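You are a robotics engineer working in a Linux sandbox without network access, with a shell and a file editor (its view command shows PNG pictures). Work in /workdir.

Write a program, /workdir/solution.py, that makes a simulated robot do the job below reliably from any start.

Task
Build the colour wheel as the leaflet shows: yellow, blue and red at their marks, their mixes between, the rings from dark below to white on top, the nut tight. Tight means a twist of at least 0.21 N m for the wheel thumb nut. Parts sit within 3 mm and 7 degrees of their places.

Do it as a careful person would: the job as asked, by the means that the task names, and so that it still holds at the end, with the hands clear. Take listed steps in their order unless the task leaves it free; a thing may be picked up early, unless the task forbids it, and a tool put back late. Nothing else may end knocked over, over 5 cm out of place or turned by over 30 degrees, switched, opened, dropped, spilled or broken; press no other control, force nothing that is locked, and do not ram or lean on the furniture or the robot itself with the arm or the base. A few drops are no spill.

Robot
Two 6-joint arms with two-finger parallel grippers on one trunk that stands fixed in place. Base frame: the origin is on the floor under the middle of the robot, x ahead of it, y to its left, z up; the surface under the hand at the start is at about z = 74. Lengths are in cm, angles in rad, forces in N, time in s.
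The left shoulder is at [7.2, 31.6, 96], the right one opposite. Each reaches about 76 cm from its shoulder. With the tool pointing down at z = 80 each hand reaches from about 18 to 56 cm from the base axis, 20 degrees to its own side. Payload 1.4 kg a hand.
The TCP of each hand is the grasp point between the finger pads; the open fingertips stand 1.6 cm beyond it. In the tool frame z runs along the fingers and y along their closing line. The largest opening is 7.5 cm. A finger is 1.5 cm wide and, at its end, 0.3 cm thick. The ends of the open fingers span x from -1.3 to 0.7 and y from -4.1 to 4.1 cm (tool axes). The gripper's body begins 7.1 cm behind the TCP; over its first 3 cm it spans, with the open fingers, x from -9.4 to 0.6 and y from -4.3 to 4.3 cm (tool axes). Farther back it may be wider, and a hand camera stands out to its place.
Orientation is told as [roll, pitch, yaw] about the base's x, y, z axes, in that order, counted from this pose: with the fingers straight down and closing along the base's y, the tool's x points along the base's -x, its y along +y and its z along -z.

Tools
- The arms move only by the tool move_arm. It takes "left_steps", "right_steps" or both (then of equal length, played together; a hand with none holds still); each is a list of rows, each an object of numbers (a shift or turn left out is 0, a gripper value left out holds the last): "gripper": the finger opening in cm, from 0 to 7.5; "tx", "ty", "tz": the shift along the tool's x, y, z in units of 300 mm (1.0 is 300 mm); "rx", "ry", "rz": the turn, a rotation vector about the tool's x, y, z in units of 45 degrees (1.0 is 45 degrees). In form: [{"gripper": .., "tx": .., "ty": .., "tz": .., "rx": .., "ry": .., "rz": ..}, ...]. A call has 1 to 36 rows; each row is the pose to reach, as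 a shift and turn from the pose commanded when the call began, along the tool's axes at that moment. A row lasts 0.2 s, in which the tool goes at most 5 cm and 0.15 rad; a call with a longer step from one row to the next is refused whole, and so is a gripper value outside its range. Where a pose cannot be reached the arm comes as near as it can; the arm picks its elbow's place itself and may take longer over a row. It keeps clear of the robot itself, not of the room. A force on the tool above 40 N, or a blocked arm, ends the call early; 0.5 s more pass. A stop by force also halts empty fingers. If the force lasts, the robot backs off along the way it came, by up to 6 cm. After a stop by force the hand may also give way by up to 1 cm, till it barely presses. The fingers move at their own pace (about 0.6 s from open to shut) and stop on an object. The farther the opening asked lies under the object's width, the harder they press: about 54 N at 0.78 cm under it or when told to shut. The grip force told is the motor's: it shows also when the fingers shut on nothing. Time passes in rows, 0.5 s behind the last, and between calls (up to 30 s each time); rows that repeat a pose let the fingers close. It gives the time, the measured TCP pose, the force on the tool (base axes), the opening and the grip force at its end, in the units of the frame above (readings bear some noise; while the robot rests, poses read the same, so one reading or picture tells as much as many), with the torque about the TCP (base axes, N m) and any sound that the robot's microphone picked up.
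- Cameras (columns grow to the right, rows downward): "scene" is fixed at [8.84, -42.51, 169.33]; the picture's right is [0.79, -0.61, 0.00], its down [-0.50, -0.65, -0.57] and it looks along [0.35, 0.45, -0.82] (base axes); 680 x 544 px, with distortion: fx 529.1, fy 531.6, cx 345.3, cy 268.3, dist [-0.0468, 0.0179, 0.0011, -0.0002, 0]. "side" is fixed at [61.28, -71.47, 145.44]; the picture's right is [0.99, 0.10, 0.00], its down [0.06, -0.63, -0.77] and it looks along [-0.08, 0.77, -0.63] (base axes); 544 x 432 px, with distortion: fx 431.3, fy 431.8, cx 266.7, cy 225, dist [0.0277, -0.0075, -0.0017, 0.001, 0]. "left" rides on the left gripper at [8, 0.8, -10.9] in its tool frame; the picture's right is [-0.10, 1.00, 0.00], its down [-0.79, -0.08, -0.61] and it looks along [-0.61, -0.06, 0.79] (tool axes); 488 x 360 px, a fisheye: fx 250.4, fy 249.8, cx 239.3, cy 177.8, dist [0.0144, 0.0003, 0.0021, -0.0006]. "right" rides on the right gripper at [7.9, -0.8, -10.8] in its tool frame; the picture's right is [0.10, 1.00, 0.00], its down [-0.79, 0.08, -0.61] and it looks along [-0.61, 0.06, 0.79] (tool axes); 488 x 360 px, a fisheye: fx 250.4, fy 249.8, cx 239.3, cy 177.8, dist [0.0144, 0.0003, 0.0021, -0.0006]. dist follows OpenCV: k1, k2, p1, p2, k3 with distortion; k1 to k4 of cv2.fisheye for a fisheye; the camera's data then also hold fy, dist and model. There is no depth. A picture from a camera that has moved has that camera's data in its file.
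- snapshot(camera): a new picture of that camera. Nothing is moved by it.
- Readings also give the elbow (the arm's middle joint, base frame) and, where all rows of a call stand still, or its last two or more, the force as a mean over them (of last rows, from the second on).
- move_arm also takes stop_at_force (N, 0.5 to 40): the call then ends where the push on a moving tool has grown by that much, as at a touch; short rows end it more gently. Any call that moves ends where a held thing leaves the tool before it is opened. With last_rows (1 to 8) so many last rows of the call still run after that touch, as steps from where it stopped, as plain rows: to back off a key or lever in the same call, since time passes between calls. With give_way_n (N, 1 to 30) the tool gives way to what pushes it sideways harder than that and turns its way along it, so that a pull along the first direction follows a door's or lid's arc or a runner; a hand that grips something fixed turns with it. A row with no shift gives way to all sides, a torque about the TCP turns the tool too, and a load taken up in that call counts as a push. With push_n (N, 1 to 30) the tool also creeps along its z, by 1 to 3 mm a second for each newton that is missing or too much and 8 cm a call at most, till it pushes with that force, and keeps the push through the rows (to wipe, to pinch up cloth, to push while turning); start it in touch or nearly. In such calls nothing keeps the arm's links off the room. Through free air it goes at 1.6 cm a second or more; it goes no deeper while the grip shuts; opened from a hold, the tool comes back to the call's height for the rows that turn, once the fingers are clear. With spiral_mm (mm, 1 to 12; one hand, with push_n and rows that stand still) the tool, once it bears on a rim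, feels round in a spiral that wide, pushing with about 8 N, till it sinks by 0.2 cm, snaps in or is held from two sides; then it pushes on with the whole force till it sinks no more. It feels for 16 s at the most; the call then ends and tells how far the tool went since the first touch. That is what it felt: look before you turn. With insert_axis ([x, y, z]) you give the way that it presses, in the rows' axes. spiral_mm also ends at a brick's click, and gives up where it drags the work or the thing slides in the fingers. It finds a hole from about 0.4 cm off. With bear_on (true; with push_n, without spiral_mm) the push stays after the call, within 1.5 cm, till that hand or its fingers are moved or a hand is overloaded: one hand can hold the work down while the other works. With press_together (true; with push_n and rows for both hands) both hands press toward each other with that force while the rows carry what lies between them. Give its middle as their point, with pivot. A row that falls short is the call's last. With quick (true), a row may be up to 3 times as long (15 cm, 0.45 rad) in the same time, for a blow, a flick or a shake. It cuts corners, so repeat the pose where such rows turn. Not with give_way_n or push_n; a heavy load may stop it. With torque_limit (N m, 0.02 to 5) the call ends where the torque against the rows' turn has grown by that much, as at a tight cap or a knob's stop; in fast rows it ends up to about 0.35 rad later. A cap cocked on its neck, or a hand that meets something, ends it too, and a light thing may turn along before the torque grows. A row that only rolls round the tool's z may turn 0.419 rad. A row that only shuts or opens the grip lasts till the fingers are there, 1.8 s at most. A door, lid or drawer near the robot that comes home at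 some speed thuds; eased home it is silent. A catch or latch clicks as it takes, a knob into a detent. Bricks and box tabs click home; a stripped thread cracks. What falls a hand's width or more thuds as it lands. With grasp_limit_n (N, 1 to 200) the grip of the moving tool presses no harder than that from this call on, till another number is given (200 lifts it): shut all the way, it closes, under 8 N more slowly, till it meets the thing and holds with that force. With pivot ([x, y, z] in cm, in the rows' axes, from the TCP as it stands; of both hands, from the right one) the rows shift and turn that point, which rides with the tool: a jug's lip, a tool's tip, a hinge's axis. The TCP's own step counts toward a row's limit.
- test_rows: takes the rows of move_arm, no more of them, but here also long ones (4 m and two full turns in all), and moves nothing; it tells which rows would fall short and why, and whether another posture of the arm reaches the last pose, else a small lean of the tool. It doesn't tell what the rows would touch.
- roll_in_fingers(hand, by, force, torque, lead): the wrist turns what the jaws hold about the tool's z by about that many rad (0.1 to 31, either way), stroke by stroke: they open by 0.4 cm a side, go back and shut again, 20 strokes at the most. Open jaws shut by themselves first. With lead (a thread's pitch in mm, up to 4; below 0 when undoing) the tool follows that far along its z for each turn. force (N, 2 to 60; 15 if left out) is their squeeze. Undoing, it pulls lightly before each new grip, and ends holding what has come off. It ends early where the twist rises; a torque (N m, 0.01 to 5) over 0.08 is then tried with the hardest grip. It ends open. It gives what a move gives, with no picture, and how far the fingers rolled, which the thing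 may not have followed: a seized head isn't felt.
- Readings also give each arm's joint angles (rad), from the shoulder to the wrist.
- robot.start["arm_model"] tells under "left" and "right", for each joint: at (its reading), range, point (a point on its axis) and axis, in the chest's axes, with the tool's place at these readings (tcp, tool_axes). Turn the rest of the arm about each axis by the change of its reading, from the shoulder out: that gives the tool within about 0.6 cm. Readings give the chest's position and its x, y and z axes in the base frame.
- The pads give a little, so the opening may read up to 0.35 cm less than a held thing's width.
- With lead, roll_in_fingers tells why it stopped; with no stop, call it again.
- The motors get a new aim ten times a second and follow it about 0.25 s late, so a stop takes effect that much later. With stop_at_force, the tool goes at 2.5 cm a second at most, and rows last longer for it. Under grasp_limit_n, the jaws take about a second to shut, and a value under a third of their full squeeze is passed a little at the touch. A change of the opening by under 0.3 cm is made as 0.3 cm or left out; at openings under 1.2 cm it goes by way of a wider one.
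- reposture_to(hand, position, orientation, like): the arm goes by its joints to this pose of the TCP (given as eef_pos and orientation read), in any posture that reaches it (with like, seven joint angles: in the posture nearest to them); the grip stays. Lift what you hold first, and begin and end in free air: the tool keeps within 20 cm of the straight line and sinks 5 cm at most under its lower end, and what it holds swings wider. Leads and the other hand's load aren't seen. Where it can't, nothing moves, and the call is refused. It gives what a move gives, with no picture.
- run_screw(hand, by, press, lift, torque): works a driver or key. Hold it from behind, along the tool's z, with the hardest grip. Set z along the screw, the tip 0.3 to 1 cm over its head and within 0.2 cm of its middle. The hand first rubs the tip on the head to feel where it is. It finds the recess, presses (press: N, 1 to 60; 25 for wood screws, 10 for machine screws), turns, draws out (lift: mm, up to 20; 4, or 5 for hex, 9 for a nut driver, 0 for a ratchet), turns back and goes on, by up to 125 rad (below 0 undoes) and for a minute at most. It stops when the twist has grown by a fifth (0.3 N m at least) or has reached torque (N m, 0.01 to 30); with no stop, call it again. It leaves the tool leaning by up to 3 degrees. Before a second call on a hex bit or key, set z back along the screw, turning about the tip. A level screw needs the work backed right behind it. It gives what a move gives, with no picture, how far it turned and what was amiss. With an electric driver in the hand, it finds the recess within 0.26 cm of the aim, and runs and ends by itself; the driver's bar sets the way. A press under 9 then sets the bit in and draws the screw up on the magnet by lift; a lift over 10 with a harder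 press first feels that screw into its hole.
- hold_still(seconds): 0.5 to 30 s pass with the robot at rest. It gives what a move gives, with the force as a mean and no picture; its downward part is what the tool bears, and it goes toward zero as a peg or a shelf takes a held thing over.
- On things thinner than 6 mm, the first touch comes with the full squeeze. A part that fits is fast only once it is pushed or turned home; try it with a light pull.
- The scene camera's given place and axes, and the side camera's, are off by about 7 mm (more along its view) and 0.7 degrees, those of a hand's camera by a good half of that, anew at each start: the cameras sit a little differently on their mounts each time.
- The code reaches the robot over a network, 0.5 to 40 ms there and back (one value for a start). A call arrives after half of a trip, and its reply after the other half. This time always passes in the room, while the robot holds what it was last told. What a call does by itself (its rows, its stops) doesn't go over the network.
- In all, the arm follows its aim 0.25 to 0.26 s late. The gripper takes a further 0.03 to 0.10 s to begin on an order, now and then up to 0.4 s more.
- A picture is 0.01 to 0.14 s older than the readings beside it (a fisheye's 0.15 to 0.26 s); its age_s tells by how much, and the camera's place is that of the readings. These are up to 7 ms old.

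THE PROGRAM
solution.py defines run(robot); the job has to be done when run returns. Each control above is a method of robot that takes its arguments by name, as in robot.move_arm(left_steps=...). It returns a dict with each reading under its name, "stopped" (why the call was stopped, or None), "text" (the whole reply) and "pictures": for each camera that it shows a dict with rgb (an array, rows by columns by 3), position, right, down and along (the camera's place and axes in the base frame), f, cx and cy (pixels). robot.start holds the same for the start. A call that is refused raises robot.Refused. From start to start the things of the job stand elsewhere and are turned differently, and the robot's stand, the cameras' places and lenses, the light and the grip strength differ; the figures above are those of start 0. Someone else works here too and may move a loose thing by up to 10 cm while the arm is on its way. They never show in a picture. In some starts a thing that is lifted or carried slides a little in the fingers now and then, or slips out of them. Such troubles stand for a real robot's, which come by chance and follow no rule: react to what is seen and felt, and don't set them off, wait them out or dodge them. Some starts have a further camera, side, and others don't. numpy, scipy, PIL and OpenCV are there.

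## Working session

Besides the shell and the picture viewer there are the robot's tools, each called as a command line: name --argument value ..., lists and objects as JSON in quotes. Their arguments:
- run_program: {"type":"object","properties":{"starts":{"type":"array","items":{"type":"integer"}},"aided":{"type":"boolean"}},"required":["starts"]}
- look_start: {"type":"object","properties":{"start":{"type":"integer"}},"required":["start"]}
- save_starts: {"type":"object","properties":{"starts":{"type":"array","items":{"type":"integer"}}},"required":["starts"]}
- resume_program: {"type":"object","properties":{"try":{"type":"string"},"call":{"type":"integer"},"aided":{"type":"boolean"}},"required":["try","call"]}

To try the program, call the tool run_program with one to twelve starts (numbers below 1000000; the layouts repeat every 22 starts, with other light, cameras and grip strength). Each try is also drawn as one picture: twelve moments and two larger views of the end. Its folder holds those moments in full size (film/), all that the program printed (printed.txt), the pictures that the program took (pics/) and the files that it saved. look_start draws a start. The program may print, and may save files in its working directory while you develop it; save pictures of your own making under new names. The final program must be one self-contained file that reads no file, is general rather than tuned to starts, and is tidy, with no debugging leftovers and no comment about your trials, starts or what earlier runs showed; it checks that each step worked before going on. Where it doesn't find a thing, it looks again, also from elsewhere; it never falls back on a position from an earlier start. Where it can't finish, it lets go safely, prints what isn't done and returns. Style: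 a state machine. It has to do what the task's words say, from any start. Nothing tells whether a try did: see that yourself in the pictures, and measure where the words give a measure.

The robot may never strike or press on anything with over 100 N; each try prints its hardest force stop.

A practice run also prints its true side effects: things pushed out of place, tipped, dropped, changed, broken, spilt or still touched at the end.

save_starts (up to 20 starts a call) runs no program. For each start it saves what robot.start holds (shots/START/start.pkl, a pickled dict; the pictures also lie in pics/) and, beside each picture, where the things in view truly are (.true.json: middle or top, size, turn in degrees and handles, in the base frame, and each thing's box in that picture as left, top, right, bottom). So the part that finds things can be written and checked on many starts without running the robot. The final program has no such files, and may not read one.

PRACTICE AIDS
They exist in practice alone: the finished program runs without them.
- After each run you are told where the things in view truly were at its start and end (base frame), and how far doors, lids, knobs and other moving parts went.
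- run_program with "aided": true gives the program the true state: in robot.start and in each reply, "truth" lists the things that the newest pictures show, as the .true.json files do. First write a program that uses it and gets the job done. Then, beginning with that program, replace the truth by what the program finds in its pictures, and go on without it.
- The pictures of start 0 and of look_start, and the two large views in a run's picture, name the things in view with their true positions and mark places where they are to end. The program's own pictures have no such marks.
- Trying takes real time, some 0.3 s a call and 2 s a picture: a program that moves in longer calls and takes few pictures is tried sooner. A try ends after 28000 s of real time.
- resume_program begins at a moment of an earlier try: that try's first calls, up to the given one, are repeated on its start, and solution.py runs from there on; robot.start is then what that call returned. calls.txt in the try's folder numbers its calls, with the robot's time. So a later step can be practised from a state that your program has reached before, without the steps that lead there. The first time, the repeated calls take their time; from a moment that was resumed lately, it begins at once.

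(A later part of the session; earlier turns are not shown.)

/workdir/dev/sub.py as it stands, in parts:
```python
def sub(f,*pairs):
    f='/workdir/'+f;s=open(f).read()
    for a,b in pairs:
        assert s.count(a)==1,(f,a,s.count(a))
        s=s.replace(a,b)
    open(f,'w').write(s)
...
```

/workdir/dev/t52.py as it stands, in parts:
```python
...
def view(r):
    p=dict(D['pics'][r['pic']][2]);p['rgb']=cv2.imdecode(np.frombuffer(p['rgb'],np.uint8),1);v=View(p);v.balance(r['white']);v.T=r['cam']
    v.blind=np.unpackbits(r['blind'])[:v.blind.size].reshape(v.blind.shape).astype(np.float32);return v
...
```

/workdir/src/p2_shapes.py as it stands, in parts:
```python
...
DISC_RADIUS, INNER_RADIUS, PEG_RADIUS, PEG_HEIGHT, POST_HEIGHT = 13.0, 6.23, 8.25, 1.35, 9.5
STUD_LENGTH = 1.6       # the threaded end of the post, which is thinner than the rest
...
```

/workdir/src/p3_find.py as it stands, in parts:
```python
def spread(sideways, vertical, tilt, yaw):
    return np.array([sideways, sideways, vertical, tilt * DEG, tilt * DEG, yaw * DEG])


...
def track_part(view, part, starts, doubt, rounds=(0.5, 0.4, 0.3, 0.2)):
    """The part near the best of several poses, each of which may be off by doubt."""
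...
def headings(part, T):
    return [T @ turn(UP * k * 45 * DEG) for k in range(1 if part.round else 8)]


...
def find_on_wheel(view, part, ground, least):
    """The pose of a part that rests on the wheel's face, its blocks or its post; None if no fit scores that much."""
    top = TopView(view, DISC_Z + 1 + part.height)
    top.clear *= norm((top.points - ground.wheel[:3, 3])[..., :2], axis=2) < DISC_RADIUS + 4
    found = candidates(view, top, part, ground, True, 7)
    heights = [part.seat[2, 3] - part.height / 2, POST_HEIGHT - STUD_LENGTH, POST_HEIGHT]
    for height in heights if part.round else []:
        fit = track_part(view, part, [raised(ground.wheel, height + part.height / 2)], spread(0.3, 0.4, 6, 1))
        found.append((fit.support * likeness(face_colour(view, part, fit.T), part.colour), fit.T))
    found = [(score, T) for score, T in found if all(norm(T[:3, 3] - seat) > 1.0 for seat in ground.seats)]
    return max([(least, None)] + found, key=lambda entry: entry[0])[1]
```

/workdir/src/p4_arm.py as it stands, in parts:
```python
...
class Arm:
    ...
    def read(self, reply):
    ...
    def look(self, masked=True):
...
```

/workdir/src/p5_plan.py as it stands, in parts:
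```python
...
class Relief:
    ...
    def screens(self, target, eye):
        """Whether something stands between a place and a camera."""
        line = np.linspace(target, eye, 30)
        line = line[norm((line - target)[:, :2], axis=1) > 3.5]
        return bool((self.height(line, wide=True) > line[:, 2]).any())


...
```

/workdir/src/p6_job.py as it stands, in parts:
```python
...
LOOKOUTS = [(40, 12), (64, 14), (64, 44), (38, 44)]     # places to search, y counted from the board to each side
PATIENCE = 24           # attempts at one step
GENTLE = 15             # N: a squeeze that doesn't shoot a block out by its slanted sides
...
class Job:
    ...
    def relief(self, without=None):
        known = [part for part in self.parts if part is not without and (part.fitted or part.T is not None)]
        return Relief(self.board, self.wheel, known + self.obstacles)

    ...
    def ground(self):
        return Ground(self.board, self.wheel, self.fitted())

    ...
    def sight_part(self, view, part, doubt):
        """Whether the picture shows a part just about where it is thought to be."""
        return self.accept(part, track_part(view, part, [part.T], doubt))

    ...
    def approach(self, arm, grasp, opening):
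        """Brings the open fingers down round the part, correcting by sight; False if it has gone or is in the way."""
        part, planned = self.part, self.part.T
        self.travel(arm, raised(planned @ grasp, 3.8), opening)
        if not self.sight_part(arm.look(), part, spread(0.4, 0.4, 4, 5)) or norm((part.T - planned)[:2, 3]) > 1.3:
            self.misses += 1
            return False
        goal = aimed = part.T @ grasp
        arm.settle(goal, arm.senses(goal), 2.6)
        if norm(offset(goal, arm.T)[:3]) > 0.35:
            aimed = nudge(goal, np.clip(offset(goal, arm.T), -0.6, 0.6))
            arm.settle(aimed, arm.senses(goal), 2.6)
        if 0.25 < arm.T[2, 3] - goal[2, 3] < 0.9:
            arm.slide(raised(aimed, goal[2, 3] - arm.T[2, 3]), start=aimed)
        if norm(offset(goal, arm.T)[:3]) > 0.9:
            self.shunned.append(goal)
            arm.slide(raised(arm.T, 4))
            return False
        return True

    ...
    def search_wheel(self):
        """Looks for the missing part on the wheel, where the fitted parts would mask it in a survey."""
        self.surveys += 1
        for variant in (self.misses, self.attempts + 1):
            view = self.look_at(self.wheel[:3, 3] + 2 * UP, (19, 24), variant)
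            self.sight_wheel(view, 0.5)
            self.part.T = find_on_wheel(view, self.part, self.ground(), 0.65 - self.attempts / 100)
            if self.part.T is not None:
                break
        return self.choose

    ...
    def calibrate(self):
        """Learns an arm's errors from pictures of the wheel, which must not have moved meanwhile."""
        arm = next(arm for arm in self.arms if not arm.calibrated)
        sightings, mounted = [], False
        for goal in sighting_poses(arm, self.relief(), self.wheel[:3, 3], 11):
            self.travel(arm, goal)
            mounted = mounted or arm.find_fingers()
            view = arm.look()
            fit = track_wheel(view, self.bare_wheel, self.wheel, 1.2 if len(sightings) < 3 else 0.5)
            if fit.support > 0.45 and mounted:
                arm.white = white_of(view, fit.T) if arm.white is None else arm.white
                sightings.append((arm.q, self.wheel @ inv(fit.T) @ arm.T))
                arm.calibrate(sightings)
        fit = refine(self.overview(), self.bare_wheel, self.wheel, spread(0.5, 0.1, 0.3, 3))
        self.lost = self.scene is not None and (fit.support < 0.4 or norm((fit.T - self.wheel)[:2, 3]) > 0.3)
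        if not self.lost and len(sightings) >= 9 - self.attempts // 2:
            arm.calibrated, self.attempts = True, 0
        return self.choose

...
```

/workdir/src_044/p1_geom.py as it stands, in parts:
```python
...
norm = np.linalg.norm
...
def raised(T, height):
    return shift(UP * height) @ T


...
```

```bash
cd /workdir; cat src/p2_shapes.py
```

```text
# ---------------------------------------------------------------------------- shapes

# Colours against the wheel's white: hue and its tolerance (degrees), ranges of saturation and of value.
COLOURS = {
    'yellow': (53, 7, 0.50, 1.1, 0.2, 2.0), 'lime': (74, 12, 0.40, 1.1, 0.14, 2.0),
    'green': (133, 25, 0.33, 1.1, 0.08, 2.0), 'teal': (184, 18, 0.30, 1.1, 0.10, 2.0),
    'blue': (221, 10, 0.35, 1.1, 0.10, 2.0), 'indigo': (242, 11, 0.25, 1.1, 0.08, 2.0),
    'violet': (275, 17, 0.30, 1.1, 0.08, 2.0), 'magenta': (327, 15, 0.35, 1.1, 0.12, 2.0),
    'red': (357.5, 7.5, 0.42, 1.1, 0.12, 2.0), 'vermilion': (11.5, 7, 0.50, 1.1, 0.16, 2.0),
    'orange': (26, 7, 0.56, 1.1, 0.25, 2.0), 'amber': (41, 7, 0.56, 1.1, 0.25, 2.0),
    'black': (0, 999, -0.2, 0.36, 0.01, 0.45), 'umber': (23, 10, 0.24, 0.72, 0.08, 0.70),
    'ochre': (36, 8, 0.47, 0.95, 0.22, 2.0), 'sand': (39, 10, 0.20, 0.60, 0.25, 2.0),
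    'white': (0, 999, -0.2, 0.25, 0.30, 2.0), 'nut': (46, 16, 0.16, 1.1, 0.12, 2.0),
    'glint': (0, 999, -0.2, 0.40, 1.05, 3.0), 'peg': (30, 20, 0.22, 1.1, 0.15, 2.0),
    'board': (0, 999, -0.2, 0.17, 0.30, 2.0),
}


def likeness(hsv, colour):
    """How well pixels match a colour, from 0 to 1."""
    hue, tolerance, pale, strong, dark, bright = colour
    off = ((hsv[..., 0] - hue + 180) % 360 - 180) / tolerance
    saturation = np.minimum(hsv[..., 1] - pale, strong - hsv[..., 1]) / 0.12
    value = np.minimum(hsv[..., 2] / dark - 1, 1 - hsv[..., 2] / bright) / 0.25
    return np.clip(saturation + 0.5, 0, 1) * np.clip(value + 0.5, 0, 1) / (1 + off ** 4)


# What an edge looks like: the border of a colour, the same but also a fold within it,
# darker on its left, lighter on its left, a thin printed line.
BORDER, FOLD, DARK, LIGHT, LINE = range(5)
EDGE = np.dtype([('point', float, 3), ('along', float, 3), ('left', float, 3), ('right', float, 3),
                 ('kind', int), ('colour', float, 6)])


def edge(a, b, count, kind, left=UP, right=-UP, colour='white'):
    """Samples along an edge, with the normals of the faces to its left and right."""
    a, b = np.asarray(a, float), np.asarray(b, float)
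    samples = np.zeros(count, EDGE)
    share = (np.arange(count) + 1) / (count + 1) if count > 1 else np.array([0.3])
    samples['point'], samples['along'] = a + share[:, None] * (b - a), unit(b - a)
    samples['left'], samples['right'], samples['kind'], samples['colour'] = left, right, kind, COLOURS[colour]
    return samples


def loop(corners, z, spacing, kind, up=1, colour='white'):
    """Samples round an outline drawn anticlockwise on a face that looks up or down."""
    corners = np.c_[corners, np.full(len(corners), z)][::up]
    return np.concatenate([edge(a, b, max(1, round(norm(b - a) / spacing)), kind, UP * up, -UP * up, colour)
                           for a, b in zip(corners, np.roll(corners, -1, 0))])


def circle(radius, count):
    angles = np.arange(count) * 2 * math.pi / count
    return np.c_[np.cos(angles), np.sin(angles)] * radius * (1 + (math.pi / count) ** 2 / 2.4)


def oblong(x, half_x, half_y):
    return np.array([[x - half_x, -half_y], [x + half_x, -half_y], [x + half_x, half_y], [x - half_x, half_y]])


def extrude(outline, low, high):
    return np.array([[x, y, z] for z in (low, high) for x, y in outline])


def planes(points):
    equations = ConvexHull(points).equations
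    return equations[np.unique(equations.round(4), axis=0, return_index=True)[1]]


class Shape:
    """Edge samples, and the convex solids that can hide them."""

    def __init__(self, edges, solids=()):
        self.edges, self.solids = np.concatenate(edges), list(solids)

    def moved(self, T):
        edges = self.edges.copy()
        edges['point'] = apply(T, edges['point'])
        for field in ('along', 'left', 'right'):
            edges[field] = edges[field] @ T[:3, :3].T
        return Shape([edges], [solid @ inv(T) for solid in self.solids])

    def __add__(self, other):
        return Shape([self.edges, other.edges], self.solids + other.solids)

    def hidden(self, eye):
        rays, hidden = self.edges['point'] - eye, np.zeros(len(self.edges), bool)
        for solid in self.solids:
            rate = rays @ solid[:, :3].T + 1e-9
            crossing = -(solid[:, :3] @ eye + solid[:, 3] + 0.02) / rate
            hidden |= np.where(rate < 0, crossing, 0).max(1) < np.where(rate > 0, crossing, 1).min(1).clip(None, 1)
        return hidden

    def seen(self, eye):
        """The samples in sight, each running with the face that shows on its left."""
        edges = self.edges[~self.hidden(eye)]
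        sight = unit(eye - edges['point'])
        left, right = (sight * edges['left']).sum(1), (sight * edges['right']).sum(1)
        folded = (left > 0) & (right > 0)
        edges['along'][left <= 0] *= -1
        edges['kind'][(edges['kind'] == FOLD) & ~folded] = BORDER
        flat = (edges['left'] * edges['right']).sum(1) < -0.99
        return edges[np.where(flat, left > 0.1, np.where(folded, (edges['kind'] == FOLD) &
                                                         (np.minimum(left, right) > 0.12), (left > 0) | (right > 0)))]


def prism(outline, low, high, spacing, colour, kind=FOLD, top=True):
    edges, corners = [], np.c_[outline, np.zeros(len(outline))]
    normals = unit(np.cross(np.roll(corners, -1, 0) - corners, UP))
    for i, (a, b) in enumerate(zip(corners, np.roll(corners, -1, 0))):
        count = max(1, round(norm(b - a) / spacing))
        if top:
            edges.append(edge(a + UP * high, b + UP * high, count, kind, UP, normals[i], colour))
        edges.append(edge(b + UP * low, a + UP * low, count, kind, -UP, normals[i], colour))
        edges.append(edge(a + UP * low, a + UP * high, max(2, round((high - low) / spacing)),
                          kind if len(outline) == 4 else BORDER, normals[i - 1], normals[i], colour))
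    return Shape(edges, [planes(extrude(outline, low, high))])


TABLE_Z, BOARD_Z, DISC_Z = 74.0, 75.2, 76.9
BOARD_HALF = np.array([16.0, 43.2])
TABLE_HALF = 61.0       # from the middle of the board to the table's ends; there is a wall at the left one
LEAFLET = oblong(28.5, 7.5, 22.5)   # where it stands, in the board's axes
DISC_RADIUS, INNER_RADIUS, PEG_RADIUS, PEG_HEIGHT, POST_HEIGHT = 13.0, 6.23, 8.25, 1.35, 9.5
STUD_LENGTH = 1.6       # the threaded end of the post, which is thinner than the rest
HUES = ['yellow', 'lime', 'green', 'teal', 'blue', 'indigo',
        'violet', 'magenta', 'red', 'vermilion', 'orange', 'amber']
RINGS = ['black', 'umber', 'ochre', 'sand', 'white']
LEAFLET_ORDER = ['red', 'blue', 'yellow', 'orange', 'violet', 'green',
                 'indigo', 'teal', 'lime', 'amber', 'vermilion', 'magenta'] + RINGS + ['nut']
WEDGE = math.tan(15 * DEG)


class Part:
    """A block, a ring or the nut: its shape about its middle, its seat on the wheel, and where it is."""

    def __init__(self, name, colour=None):
        self.name, self.colour, self.round = name, COLOURS[colour or name], name not in HUES
        if self.round:
            self.width, self.height = (3.16, 1.4) if name == 'nut' else (4.4, 1.6)
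            outline, hole = circle(self.width / 2, 24), circle(0.45 if name == 'nut' else 0.55, 12)
            self.seat = shift(UP * (1.6 * (RINGS + ['nut']).index(name) + self.height / 2))
        else:
            index = HUES.index(name)
            self.width, self.height = (5.3, 3.9, 4.6, 3.9)[index % 4], 1.8
            half, inner = self.width / 2, INNER_RADIUS * WEDGE - 0.092
            outer = inner + self.width * WEDGE
            outline = np.array([[-half, -inner], [half, -outer], [half, outer], [-half, inner]])
            hole = oblong(2.0 - half, 0.86, 0.46)
            self.seat = turn(UP * -30 * DEG * index) @ shift([INNER_RADIUS + half, 0, 0.9])
        top = self.height / 2
        self.corners, self.hole = extrude(outline, -top, top), hole.mean(0)
        self.body = prism(outline, -top + 0.3 * (name == 'nut'), top, 0.5, colour or name)    # the nut has a collar
        self.shape = self.body + Shape([loop(hole, top, 0.3, DARK), loop(hole, -top, 0.3, DARK, -1)])
        self.T = None
        self.fitted = False


def wheel_shape():
    """The bare base about the middle of its face, the yellow mark along x."""
    post = planes(extrude(circle(0.45, 8), 0, POST_HEIGHT))
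    shape = Shape([loop(circle(DISC_RADIUS, 120), 0, 1, LIGHT)], [post])
    for index, name in enumerate(HUES):
        near, far = INNER_RADIUS, INNER_RADIUS + Part(name).width
        edges = [edge([near, -near * WEDGE, 0], [near, near * WEDGE, 0], 5, LINE),
                 edge([far, -far * WEDGE, 0], [far, far * WEDGE, 0], 9, LINE),
                 edge([near, near * WEDGE, 0], [near + 3.9, (near + 3.9) * WEDGE, 0], 5, LINE)]
        if index % 4 == 0:
            edges.append(loop([[11.7, -1.8], [12.7, -1.55], [12.7, 1.55], [11.7, 1.8]], 0, 0.5, BORDER, colour=name))
        peg = prism(oblong(PEG_RADIUS, 0.8, 0.4), 0, 1.2, 0.5, 'peg', BORDER, top=False)
        shape += (Shape(edges) + peg).moved(turn(UP * -30 * DEG * index))
    return shape


# One finger in tool axes, y counted outward from the pad: its outline as the hand camera sees it, and its bulk.
FINGER = np.array([[-3.98, 0.11, -2.55], [-0.42, 0, 1.62], [0.87, 0.07, 1.62], [0.86, 0.66, -1.47], [0.9, 2.09, -5.03]])
FINGER_TIP = np.array([[0.87, 0, 1.62], [0.87, 0.15, 1.62], [-0.42, 0, 1.62], [-0.42, 0.15, 1.62],
                       [0.86, 0.66, -1.5], [0.86, 0, -1.5], [-3.1, 0.1, -1.5], [-3.1, 0.66, -1.5]])
FINGER_ROOT = np.r_[FINGER_TIP[4:], [[0.9, 2.2, -5], [0.9, 2.6, -7], [0.9, 0.2, -7], [-7, 0.2, -5.8], [-7, 2.6, -7]]]
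PALM = np.array([[x, y, z] for x, z in ((0.95, -6.2), (0.95, -10), (-3, -13)) for y in np.linspace(-6, 6, 7)])
MOUNT_AXES = np.array([[-0.0975, -0.787, -0.6095], [0.9952, -0.077, -0.0597], [0, -0.6122, 0.7907]])


def finger_points(points, side, opening):
    return (points + [0, opening / 2, 0]) * [1, side, 1]


def finger_shape(opening):
    edges = []
    for side in (1, -1):
        corners = finger_points(FINGER, side, opening)
        for i, count in enumerate((10, 2, 6, 10)):
            a, b = corners[i:i + 2][::-side]
            edges.append(edge(a, b, count, DARK, EX, -EX))
    return Shape(edges)


def nominal_mount(hand):
    side = SIDE[hand]
    u, _, vt = np.linalg.svd(np.diag([1, side, 1]) @ MOUNT_AXES @ np.diag([side, 1, 1]))
    return pose(u @ vt, [8.02, 0.785 * side, -10.95])


# ---------------------------------------------------------------------------- fitting shapes to pictures

Fit = namedtuple('Fit', 'T support count')
RANDOM = np.random.default_rng(0)


def outward(view, T, edges):
    """Pixels of edge samples, and steps to their right that are as long as the samples look."""
    points = apply(T, edges['point'])
    uv = view.project(points)
    return uv, (view.project(points + 0.02 * edges['along'] @ T[:3, :3].T) - uv)[:, ::-1] * [-1, 1]


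def find_edges(view, T, edges, reach):
    """For each sample the best matching edge within reach pixels: its place, normal and weight."""
    uv, normal = outward(view, T, edges)
    normal = unit(normal)
    steps = np.arange(-math.ceil(reach) - 3, math.ceil(reach) + 3.1, 0.5)
    line = uv[:, None] + steps[:, None] * normal[:, None]
    aside = normal[:, None, ::-1] * [-1, 1]
    light = (sample(view.light, line - aside) + sample(view.light, line) + sample(view.light, line + aside)) / 3
    rgb = light ** (1 / GAMMA)
    like = likeness(cv2.cvtColor(rgb, cv2.COLOR_RGB2HSV), edges['colour'].T[..., None])
    grey, blind = rgb.mean(2), sample(view.blind, line) > 0

    def at(profile, k):
        return profile[:, 6 + k:len(steps) - 6 + k]

    brightness = at(grey, -2) + at(grey, 2) + 0.1
    change = at(rgb, -2) - at(rgb, 2)
    contrast = norm(at(light, -2) - at(light, 2), axis=2)
    ridge = 3 * (np.minimum(at(grey, -5), at(grey, 5)) / 2 + (at(grey, -5) + at(grey, 5)) / 4 - at(grey, 0))
    plain = np.ptp(at(rgb, 0), axis=2) < 0.35 * at(rgb, 0).max(2)
    gate = np.choose(edges['kind'][:, None], [
        at(like, -4) * (1 - 0.6 * at(like, 4)), at(like, -4) * at(like, 4),
        change.sum(2) < 0, at(rgb, -2).min(2) > at(rgb, 2).min(2), plain])
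    strength = np.where(edges['kind'][:, None] == LINE, ridge, contrast)
    peak = np.zeros(strength.shape, bool)
    peak[:, 1:-1] = (strength[:, 1:-1] >= strength[:, 2:]) & (strength[:, 1:-1] > strength[:, :-2])
    relative = np.where(edges['kind'][:, None] == LINE, ridge, norm(change, axis=2)) / brightness
    quality = np.clip(relative - 0.04, 0, 0.3) * gate * (peak & ~at(blind, -3) & ~at(blind, 3))
    rows = np.arange(len(edges))
    best = (quality * np.exp(-(at(steps[None], 0) / reach) ** 2)).argmax(1).clip(1, strength.shape[1] - 2)
    before, top, after = (strength[rows, best + k] for k in (-1, 0, 1))
    fine = np.clip((before - after) / (2 * (before - 2 * top + after) - 1e-9), -0.5, 0.5)
    distance = steps[6 + best] + fine / 2
    in_sight = ~blind[:, len(steps) // 2]
    return uv + normal * distance[:, None], normal, np.clip(quality[rows, best] / 0.1, 0, 1) * in_sight, in_sight


def refine(view, shape, T, spread, prior=None, reaches=(4, 3, 2, 2)):
    """The pose near T that puts the shape's edges on the picture's, weighed against a prior pose."""
    prior = T if prior is None else prior
    stiffness = 1 / np.square(spread)
    for reach in reaches:
        edges = shape.seen(apply(inv(T), view.eye))
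        if len(edges) < 4:
            return Fit(T, 0.0, 0)
        target, normal, weight, in_sight = find_edges(view, T, edges, reach)
        for _ in range(3):
            points = apply(T, edges['point'])
            uv = view.project(points)
            error = ((target - uv) * normal).sum(1)
            slope = np.stack([((view.project(points + 0.01 * e) - uv) * normal).sum(1) for e in np.eye(3)], 1) / 0.01
            J = np.c_[slope, np.cross(points - T[:3, 3], slope)]
            w = weight / (1 + (error / (0.35 * reach)) ** 2) ** 2
            T = nudge(T, np.linalg.solve(J.T @ (J * w[:, None]) + np.diag(stiffness),
                                         J.T @ (w * error) - stiffness * offset(T, prior)))
    agreed = weight / (1 + error ** 4)
    length = norm(outward(view, T, edges)[1], axis=1)
    counted = (in_sight & ((edges['kind'] != FOLD) | (agreed > 0.5))) * length / length.mean()
    return Fit(T, agreed @ counted / max(counted.sum(), 8), int((agreed > 0.3).sum()))


def search(view, shape, field, T, spread, polarity, pivot=None, blur=(0.5, 0.4, 0.3, 0.2), tries=200):
    """Random search about T for a pose whose edges follow a field; polarity tells by kind which side is high."""
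    edges = shape.edges[np.isin(shape.edges['kind'], list(polarity)) & ~shape.hidden(apply(inv(T), view.eye))
                        if len(shape.solids) > 1 else np.isin(shape.edges['kind'], list(polarity))]
    edges = edges[::1 + len(edges) // 160]
    pivot = T[:3, 3] if pivot is None else pivot
    sense = np.array([polarity[kind] for kind in edges['kind']])
    flat = (edges['left'] * edges['right']).sum(1) < -0.99
    layers = np.dstack([field, view.blind]).astype(np.float32)
    pixels_per_cm = view.focal[0] / norm(T[:3, 3] - view.eye)
    mean, covariance = np.zeros(6), np.diag(np.square(spread))
    for index, width in enumerate(blur):
        steps = RANDOM.multivariate_normal(mean, covariance, tries * (3 if index == 0 else 1), method='cholesky')
        steps[0] = mean
        turns = Rotation.from_rotvec(steps[:, 3:]).as_matrix()
        axes = view.T[:3, :3].T @ turns @ T[:3, :3]
        origins = (pivot + turns @ (T[:3, 3] - pivot) + steps[:, :3] - view.eye) @ view.T[:3, :3]
        points, along, left, right = (edges[name] @ axes.transpose(0, 2, 1)
                                      for name in ('point', 'along', 'left', 'right'))
        points = points + origins[:, None]
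        facing = ((points * left).sum(2) < 0) * 1.0 - ((points * right).sum(2) < 0) * ~flat
        uv = view.lens(points)
        along = view.lens(points + 0.02 * along) - uv
        length = abs(facing) * norm(along, axis=2) / (0.02 * pixels_per_cm)
        normal = unit(along)[..., ::-1] * [-1, 1] * facing[..., None] * max(1.0, width * pixels_per_cm)
        inside, outside = sample(layers, uv - normal), sample(layers, uv + normal)
        clear = np.clip(1 - 2 * (inside[..., 1] + outside[..., 1]), 0, 1)
        value = np.clip((inside[..., 0] - outside[..., 0]) * sense, -1, 1) * clear + 0.3 * (1 - clear)
        score = (value * length).sum(1) / (length.sum(1) + 1) - 0.01 * np.square(steps / spread).sum(1)
        elite = steps[np.argsort(-score)[:max(14, tries // 16)]]
        mean, covariance = elite[:7].mean(0), 1.3 * np.cov(elite.T) + np.diag(np.square(spread)) / 200
    R = rot(elite[0, 3:])
    return pose(R @ T[:3, :3], pivot + R @ (T[:3, 3] - pivot) + elite[0, :3]), score.max()
```

```bash
cd /workdir; cat src/p4_arm.py
```

```text
# ---------------------------------------------------------------------------- the arms

STIFFNESS = np.array([80, 80, 80, 40, 10, 10])                  # N m/rad
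FRICTION = np.array([7, 27, 18, 20, 17, 14]) / 1000             # how far a moving joint trails its aim
BACKLASH = np.array([0.2, 0.11, 0.05, 0.16, 0.2, 0.22]) * DEG
SMALLEST_STEP = np.array([2, 3, 4, 5, 6, 8]) / 1000
AIM_MIN = np.maximum(Q_MIN + 0.005, [-9, -9, 0.3, -9, -9, -9])     # the elbow is never asked to be quite straight
# What the readings miss: joint offsets, sag under weight, the stand's pose, the tool's pose.
ERROR_MEAN = np.r_[np.array([0, 0.5, 0, -1, 0, 0, 0, 0.02, -0.03, 0.24, -0.1, 0]) * DEG,
                   0.2, 0, -0.1, 0, -0.5 * DEG, 0, 0, 0, -0.1, 0, 0, 0]
ERROR_SPREAD = np.r_[np.array([1.5, 1.5, 1.5, 3, 3, 3, 0.01, 0.04, 0.04, 0.25, 0.2, 0.01]) * DEG,
                     spread(1, 0.3, 0.3, 0.5), spread(0.06, 0.08, 0.3, 0.3)]

RESTS = {'left': (32 * DEG, [28, 44, 100]), 'right': (-50 * DEG, [23, -51, 100])}
NEAREST_WALL = 56.0     # how far left the arms may go until the board has shown where the table ends


class Interrupted(Exception):
    """A move ended early, or can't be made."""


def true_joints(q, errors):
    fore = q[1] + q[2] - math.pi / 2
    wrist = fore + q[3] - math.pi / 2
    on_wrist = -1.3 * math.sin(wrist) * math.sin(q[4])
    on_elbow = on_wrist + 5.5 * math.cos(fore - 0.2)
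    weight = [0, on_elbow + 8 * math.sin(q[1]), on_elbow, on_wrist, -math.cos(wrist) * math.cos(q[4]), 0]
    return q + errors[:6] + errors[6:12] * weight


def eased(count):
    t = np.arange(1, count + 1) / count
    return t * t * (3 - 2 * t)


class Arm:
    """One arm. Its joints are soft and stick, so each aim leads the wanted angle by the joint's friction."""

    def __init__(self, robot, hand):
        self.robot, self.hand = robot, hand
        self.mount, self.white = nominal_mount(hand), None
        self.lead = np.array([FRICTION, FRICTION]) + BACKLASH
        azimuth, place = RESTS[hand]
        self.rest = pose(tool_axes(azimuth, 8 * DEG), place)
        self.wall = NEAREST_WALL
        self.aim, self.astray, self.calibrated = None, True, False
        self.set_errors(ERROR_MEAN)
        self.read(robot.start)

    def set_errors(self, errors):
        self.errors = errors
        self.stand, self.wrist = nudge(np.eye(4), errors[12:18]), nudge(np.eye(4), errors[18:])

    def read(self, reply):
        self.reply, self.opening = reply, reply[self.hand + '_opening']
        motors = np.delete(reply[self.hand + '_joint angles'], 2)
        if self.hand == 'left':
            motors = motors * [-1, 1, 1, 1, -1, -1] + [0, 0, 0, 0, math.pi, 0]
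        if self.aim is None:
            self.aim = motors
        self.q = motors - BACKLASH * np.clip((self.aim - motors) / FRICTION, -1, 1)

    def pose_at(self, q):
        return self.stand @ forward(self.hand, true_joints(q, self.errors)) @ self.wrist

    @property
    def T(self):
        return self.pose_at(self.q)

    @property
    def shoulder(self):
        return apply(self.stand, SHOULDER[self.hand])

    @property
    def twist(self):
        """The torque on the tool about the vertical."""
        return self.reply[self.hand + '_torque'][2]

    def distance(self, place):
        return norm((place - self.shoulder)[:2])

    def solve(self, T):
        """Joints for a pose, and the room that is left to the arm's limits, roughly in cm."""
        wanted, slack = inverse(self.hand, inv(self.stand) @ T @ inv(self.wrist))
        q = 2 * wanted - true_joints(wanted, self.errors)
        q += wanted - true_joints(q, self.errors)
        camera = apply(T, [9.5, 0, -11.5]) - self.shoulder
        body_room = math.hypot(camera[0], camera[1]) - 12 + max(0.0, -8 - camera[2])
        wall_room = self.wall - 9.5 - apply(T, [-4.4, 0, -22])[1]
        return q, min(slack - 0.25, body_room, wall_room, 15 * (np.minimum(q - Q_MIN, Q_MAX - q).min() - 0.04))

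    def resync(self):
        """After a stop or a row that fell short the commanded pose is unknown; this sets it to where the arm stands."""
        T = forward(self.hand, self.q)
        angles = Rotation.from_matrix(T[:3, :3] @ TOOL_DOWN).as_euler('xyz')
        try:
            reply = self.robot.reposture_to(hand=self.hand, position=T[:3, 3].tolist(), orientation=angles.tolist())
        except self.robot.Refused:
            return
        self.aim, self.astray = None if reply['stopped'] else self.q, bool(reply['stopped'])
        self.read(reply)

    def command(self, aims, opening=None, **options):
        """Sends the aims as rows, with further rows between any that lie too far apart."""
        rows, last = [], self.aim
        for aim in aims:
            step = offset(forward(self.hand, aim), forward(self.hand, last))
            count = math.ceil(max(norm(step[:3]) / 4.6, norm(step[3:]) / 0.14, 1e-9))
            rows += [last + (aim - last) * (k + 1) / count for k in range(count)]
            last = aim
        for first in range(0, len(rows), 36):
            origin, steps = inv(forward(self.hand, self.aim)), []
            for aim in rows[first:first + 36]:
                T = origin @ forward(self.hand, aim)
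                values = np.r_[T[:3, 3] / 30, rotvec(T[:3, :3]) / (45 * DEG)].tolist()
                steps.append(dict(zip(('tx', 'ty', 'tz', 'rx', 'ry', 'rz'), values)))
                if opening is not None:
                    steps[-1]['gripper'] = float(np.clip(opening, 0, 7.5))
            reply = self.robot.move_arm(**{self.hand + '_steps': steps}, **options)
            if reply['stopped'] or 'out of reach' in reply['text']:
                self.aim, self.astray = None, True
                self.read(reply)
                raise Interrupted
            self.aim = aim
            self.read(reply)

    def follow(self, path, opening=None, force=(0, 0, 0), twist=(0, 0, 0), rest=3, **options):
        """Takes the joints along a path, the tool pushing with a force (N) and a twist (N m) in base axes."""
        path = np.array([self.q] + list(path))
        push, aims = np.clip(self.aim - self.q, -self.lead[1], self.lead[0]), []
        senses = np.sign(np.diff(path, axis=0).round(6)) * (np.ptp(path, axis=0) > SMALLEST_STEP)
        for last, q, sense in zip(path, path[1:], senses):
            load = jacobian(self.hand, q).T @ np.r_[np.divide(force, 100), twist] / STIFFNESS
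            wanted = np.where(sense == 0, push, np.where(sense > 0, self.lead[0], -self.lead[1]))
            reversal = np.linspace(push, wanted, 1 + math.ceil(abs(wanted - push).max() / 0.035 - 0.3))[1:]
            aims += list(last + reversal + load) + [q + wanted + load]
            push = wanted
        self.command(np.clip(aims + aims[-1:] * rest, AIM_MIN, Q_MAX - 0.005), opening, **options)

    def travel(self, path, opening=None):
        """Follows a path through free air, and learns each joint's friction from how far it trails at the end."""
        if self.astray:
            self.resync()
        self.follow(path, opening)
        self.astray |= (abs(self.aim - self.q) > FRICTION + 0.035).any()
        run = path[-1] - path[max(-5, -len(path))]
        trail = (self.aim - self.q) * np.sign(run)
        for lead, driven in zip(self.lead, (run > 0.025, run < -0.025)):
            lead += 0.25 * np.clip(trail - lead, -0.4 * FRICTION, 0.4 * FRICTION) * driven

    def leg(self, a, b):
        """An eased path from one set of joint angles to another."""
        step = offset(self.pose_at(b), self.pose_at(a))
        count = math.ceil(1.5 * max(norm(step[:3]) / 3.8, norm(step[3:]) / 0.125, abs(b - a).max() / 0.125) + 2)
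        return [a + (b - a) * share for share in eased(count)]

    def slide(self, goal, pace=0.8, start=None, **options):
        """Straight to a pose, at about pace cm a row."""
        start = self.T if start is None else start
        step = offset(goal, start)
        count = math.ceil(max(norm(step[:3]) / pace, norm(step[3:]) / 0.06) + 2)
        self.follow([self.solve(nudge(start, step * share))[0] for share in eased(count)], **options)

    def swing(self, centre, hold, angle, **options):
        """Turns the tool about the z axis of a pose; hold is the tool in that pose's axes."""
        shares = eased(math.ceil(abs(angle) / (5.5 * DEG)) + 2)
        self.follow([self.solve(centre @ turn(UP * angle * share) @ hold)[0] for share in shares], **options)

    def senses(self, goal):
        """The way in which each joint turns as the tool comes down to a pose."""
        return np.where(self.solve(goal)[0] >= self.solve(raised(goal, 2))[0], 1, -1)

    def settle(self, goal, senses, rise=2.0):
        """Comes down to a pose from above, each joint from a given side, so that its friction and play repeat."""
        end, top = self.solve(goal)[0], self.solve(raised(goal, rise))[0]
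        down = np.maximum((end - top) * senses, 0) * senses
        swing = np.maximum(0.022 - abs(down), 0) * senses
        early = np.r_[eased(3), np.ones(4)]
        path = [end - down * (1 - share) - swing * (1 - part) for share, part in zip(eased(7), early)]
        self.follow(self.leg(self.q, end - down) + [end - down - swing] + path)

    def grip(self, opening, squeeze=200):
        self.command([self.aim] * (4 if squeeze == 200 else 8), opening, grasp_limit_n=squeeze)

    def look(self, masked=True):
        view = View(self.robot.snapshot(camera=self.hand)['pictures'][self.hand])
        if self.white is not None:
            view.balance(self.white)
        view.T = self.mount
        if masked:
            view.cover(PALM, 3)
            for side in (1, -1):
                for points in (FINGER_TIP, FINGER_ROOT):
                    view.cover(finger_points(points, side, self.opening), 2)
        view.T = self.T @ self.mount
        return view

    def find_fingers(self):
        """Learns where the hand camera really sits, from the outline of the open fingers."""
        view = self.look(masked=False)
        view.T = self.mount
        fit = refine(view, finger_shape(self.opening), np.eye(4), spread(0.3, 0.3, 1.5, 1.5), reaches=(16, 10, 6, 3, 2))
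        if fit.support > 0.75:
            self.mount = inv(fit.T) @ self.mount
        return fit.support > 0.75

    def calibrate(self, sightings):
        """Fits the arm's errors to pairs of joint angles and the pose in which the tool truly was."""
        def misfit(errors):
            self.set_errors(errors)
            misses = [offset(self.pose_at(q), T) / spread(0.12, 0.12, 0.25, 0.25) for q, T in sightings]
            return np.r_[np.ravel(misses), (errors - ERROR_MEAN) / ERROR_SPREAD]

        self.set_errors(least_squares(misfit, self.errors, x_scale=ERROR_SPREAD, loss='soft_l1', f_scale=2,
                                      max_nfev=8).x)
```

```bash
cd /workdir; cp -r src src_047; python - <<'P'
exec(open('/workdir/dev/sub.py').read())
sub('src/p3_find.py',
("""    heights = [part.seat[2, 3] - part.height / 2, POST_HEIGHT - STUD_LENGTH, POST_HEIGHT]
    for height in heights if part.round else []:
        fit = track_part(view, part, [raised(ground.wheel, height + part.height / 2)], spread(0.3, 0.4, 6, 1))
""","""    for height in [POST_HEIGHT, POST_HEIGHT - STUD_LENGTH] + [part.seat[2, 3] - part.height / 2] * part.round:
        starts = headings(part, raised(ground.wheel, height + part.height / 2))
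        fit = track_part(view, part, starts, spread(0.3, 0.4, 6, 1) if part.round else spread(0.5, 0.4, 6, 18))
"""))
sub('src/p6_job.py',
("PATIENCE = 24           #","PATIENCE = 36           #"),
("0.65 - self.attempts / 100","0.65 - self.attempts / 150"),
("""        if not self.sight_part(arm.look(), part, spread(0.4, 0.4, 4, 5)) or norm((part.T - planned)[:2, 3]) > 1.3:
            self.misses += 1
""","""        view = arm.look()
        there = self.sight_part(view, part, spread(0.4, 0.4, 4, 5)) and norm((part.T - planned)[:2, 3]) < 1.3
        if not there and not self.relief(part).screens(planned[:3, 3], view.eye):
            self.misses += 1
"""))
P
sed -n '/def approach/,/return True/p' src/p6_job.py; grep -n "nut\|S " runs/047_start2/log.txt | tail -60
```

```text
    def approach(self, arm, grasp, opening):
        """Brings the open fingers down round the part, correcting by sight; False if it has gone or is in the way."""
        part, planned = self.part, self.part.T
        self.travel(arm, raised(planned @ grasp, 3.8), opening)
        view = arm.look()
        there = self.sight_part(view, part, spread(0.4, 0.4, 4, 5)) and norm((part.T - planned)[:2, 3]) < 1.3
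        if not there and not self.relief(part).screens(planned[:3, 3], view.eye):
            self.misses += 1
            return False
        goal = aimed = part.T @ grasp
        arm.settle(goal, arm.senses(goal), 2.6)
        if norm(offset(goal, arm.T)[:3]) > 0.35:
            aimed = nudge(goal, np.clip(offset(goal, arm.T), -0.6, 0.6))
            arm.settle(aimed, arm.senses(goal), 2.6)
        if 0.25 < arm.T[2, 3] - goal[2, 3] < 0.9:
            arm.slide(raised(aimed, goal[2, 3] - arm.T[2, 3]), start=aimed)
        if norm(offset(goal, arm.T)[:3]) > 0.9:
            self.shunned.append(goal)
            arm.slide(raised(arm.T, 4))
            return False
        return True
1551:   #412 nut 0.49/13 [ 0.47 -0.12  0.04  1.42  2.29 -2.87] 
1552:   #413 nut 0.60/17 [ 0.77  0.4   0.17  3.11  5.91 -4.02] tilt87
1553:S decide nut c966 t2866 a18 
1554:S pick nut c966 t2866 a18 left cost7.9 lean90 finalFalse op3.2 directFalse at[49.8  15.19 80.25] tilt87
1556:   #414 nut 0.27/8 [-0.05  0.01 -0.02  0.08  0.18  0.57] 
1557:S choose nut c969 t2878 a18 
1558:S inspect nut c969 t2878 a19 
1560:   #415 nut 0.44/18 [   0.53   -1.05   -0.84 -111.71   65.3   123.25] tilt0
1561:   #416 nut 0.44/19 [   0.54   -1.05   -0.85 -111.97   65.1   123.37] tilt0
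1562:   #417 nut 0.58/16 [ -0.31  -0.31  -0.16  -6.01 -10.77   1.28] 
1563:   #418 nut 0.62/28 [-0.77 -0.27  0.01  1.55  3.53 -2.05] tilt89
1564:S decide nut c971 t2884 a19 
1565:S pick nut c971 t2884 a19 left cost9.1 lean90 finalFalse op3.2 directFalse at[49.48 14.88 80.05] tilt75
1567:   #419 nut 0.42/9 [-0.25 -0.35 -0.24  1.07  1.53 -1.15] 
1568:S choose nut c973 t2891 a19 
1569:S inspect nut c973 t2891 a20 
1571:   #420 nut 0.39/15 [   0.83   -1.2    -0.63 -125.     68.    109.14] tilt0
1572:   #421 nut 0.40/16 [   0.83   -1.21   -0.64 -124.71   68.26  109.02] tilt0
1573:   #422 nut 0.61/19 [0.5  0.03 0.06 1.71 5.59 0.52] 
1574:   #423 nut 0.63/19 [ 0.22  0.27  0.26  6.76 12.42 -1.43] tilt89
1575:S decide nut c976 t2902 a20 
1576:S pick nut c976 t2902 a20 left cost7.9 lean90 finalFalse op3.2 directFalse at[49.98 14.91 80.15] tilt81
1578:   #424 nut 0.41/9 [-0.52 -0.47 -0.37  1.22  1.55 -3.24] 
1579:S choose nut c979 t2914 a20 
1580:S inspect nut c979 t2914 a21 
1583:   #425 nut 0.30/12 [   0.52   -1.52   -0.78 -115.07   68.5   113.35] tilt0
1584:   #426 nut 0.30/12 [   0.51   -1.54   -0.74 -115.39   68.26  113.49] tilt0
1585:   #427 nut 0.51/14 [-0.52 -0.77 -0.42  5.92 11.48 -3.27] 
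1586:   #428 nut 0.53/14 [-0.67 -1.05  0.08  8.68 12.22 -1.6 ] tilt85
1587:S decide nut c983 t2931 a21 
1588:S pick nut c983 t2931 a21 left cost8.0 lean90 finalFalse op3.2 directFalse at[49.46 14.14 80.33] tilt87
1591:   #429 nut 0.50/15 [-0.29 -0.32 -0.21 -0.34 -0.82  2.38] 
1592:S choose nut c987 t2949 a21 
1593:S inspect nut c987 t2949 a22 
1596:   #430 nut 0.44/18 [ 0.48 -0.63 -0.89 29.4  81.9  17.24] tilt0
1597:   #431 nut 0.44/18 [ 0.48 -0.63 -0.89 29.45 81.88 17.18] tilt0
1598:   #432 nut 0.49/26 [-0.7   0.27 -0.3  -5.73 -9.55  4.16] 
1599:   #433 nut 0.62/28 [-0.86 -0.04 -0.1  -1.77 -6.55 17.15] tilt87
1600:S decide nut c990 t2963 a22 
1601:S pick nut c990 t2963 a22 left cost7.9 lean90 finalFalse op3.2 directFalse at[48.61 14.1  80.23] tilt87
1604:   #434 nut 0.10/4 [ 0.56 -0.29  0.09 -0.04 -0.63 -2.42] 
1605:S choose nut c994 t2981 a22 
1606:S inspect nut c994 t2981 a23 
1609:   #435 nut 0.54/21 [   1.19   -0.72   -0.75 -116.83   42.93  116.83] tilt0
1610:   #436 nut 0.54/21 [   1.21   -0.71   -0.78 -116.67   43.11  116.71] tilt0
1611:   #437 nut 0.68/39 [-0.15 -0.08  0.06 -3.41 -9.97 -9.69] 
1612:S decide nut c998 t2998 a23 
1613:S pick nut c998 t2998 a23 left cost9.1 lean90 finalFalse op3.2 directFalse at[48.46 14.02 80.08] tilt76
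1616:   #438 nut 0.43/11 [ 0.35 -0.12  0.12  0.95  0.4  -4.21] 
1617:S choose nut c1001 t3012 a23 
1618:S inspect nut c1001 t3012 a24 
1621:   #439 nut 0.58/25 [   1.2    -0.8    -0.6  -125.02   60.56  109.  ] tilt0
1622:   #440 nut 0.59/25 [   1.28   -0.74   -0.72 -123.62   61.82  108.42] tilt0
1623:   #441 nut 0.65/38 [-0.05 -0.06  0.05 -0.14  2.36  0.34] 
1624:   #442 nut 0.61/28 [ 0.71  0.49 -1.5   5.8   8.61 -9.35] tilt87
1625:S decide nut c1004 t3025 a24 
1626:S pick nut c1004 t3025 a24 left cost0.6 lean15 finalTrue op5.0 directTrue at[49.75 13.28 79.4 ] tilt0
1629:   #443 nut 0.39/16 [-0.07  0.52 -0.25 -0.74  0.36 -0.33] 
1630:S choose nut c1007 t3039 a24 
1631:S withdraw nut c1007 t3039 a25 
```

```bash
cd /workdir; python - <<'P'
exec(open('/workdir/dev/sub.py').read())
sub('src/p6_job.py',
("""        there = self.sight_part(view, part, spread(0.4, 0.4, 4, 5)) and norm((part.T - planned)[:2, 3]) < 1.3
        if not there and not self.relief(part).screens(planned[:3, 3], view.eye):
            self.misses += 1
""","""        seen = self.sight_part(view, part, spread(0.4, 0.4, 4, 5))
        if norm((part.T - planned)[:2, 3]) > 1.3 or not (seen or self.relief(part).screens(planned[:3, 3], view.eye)):
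            self.misses += 1
            part.T = part.T if self.misses % 3 else None
"""))
P
./mk.sh; awk 'length>120' src/*.py; grep -n "DEV = \|^DEV" solution.py
```

```text
2148:DEV = {}
```

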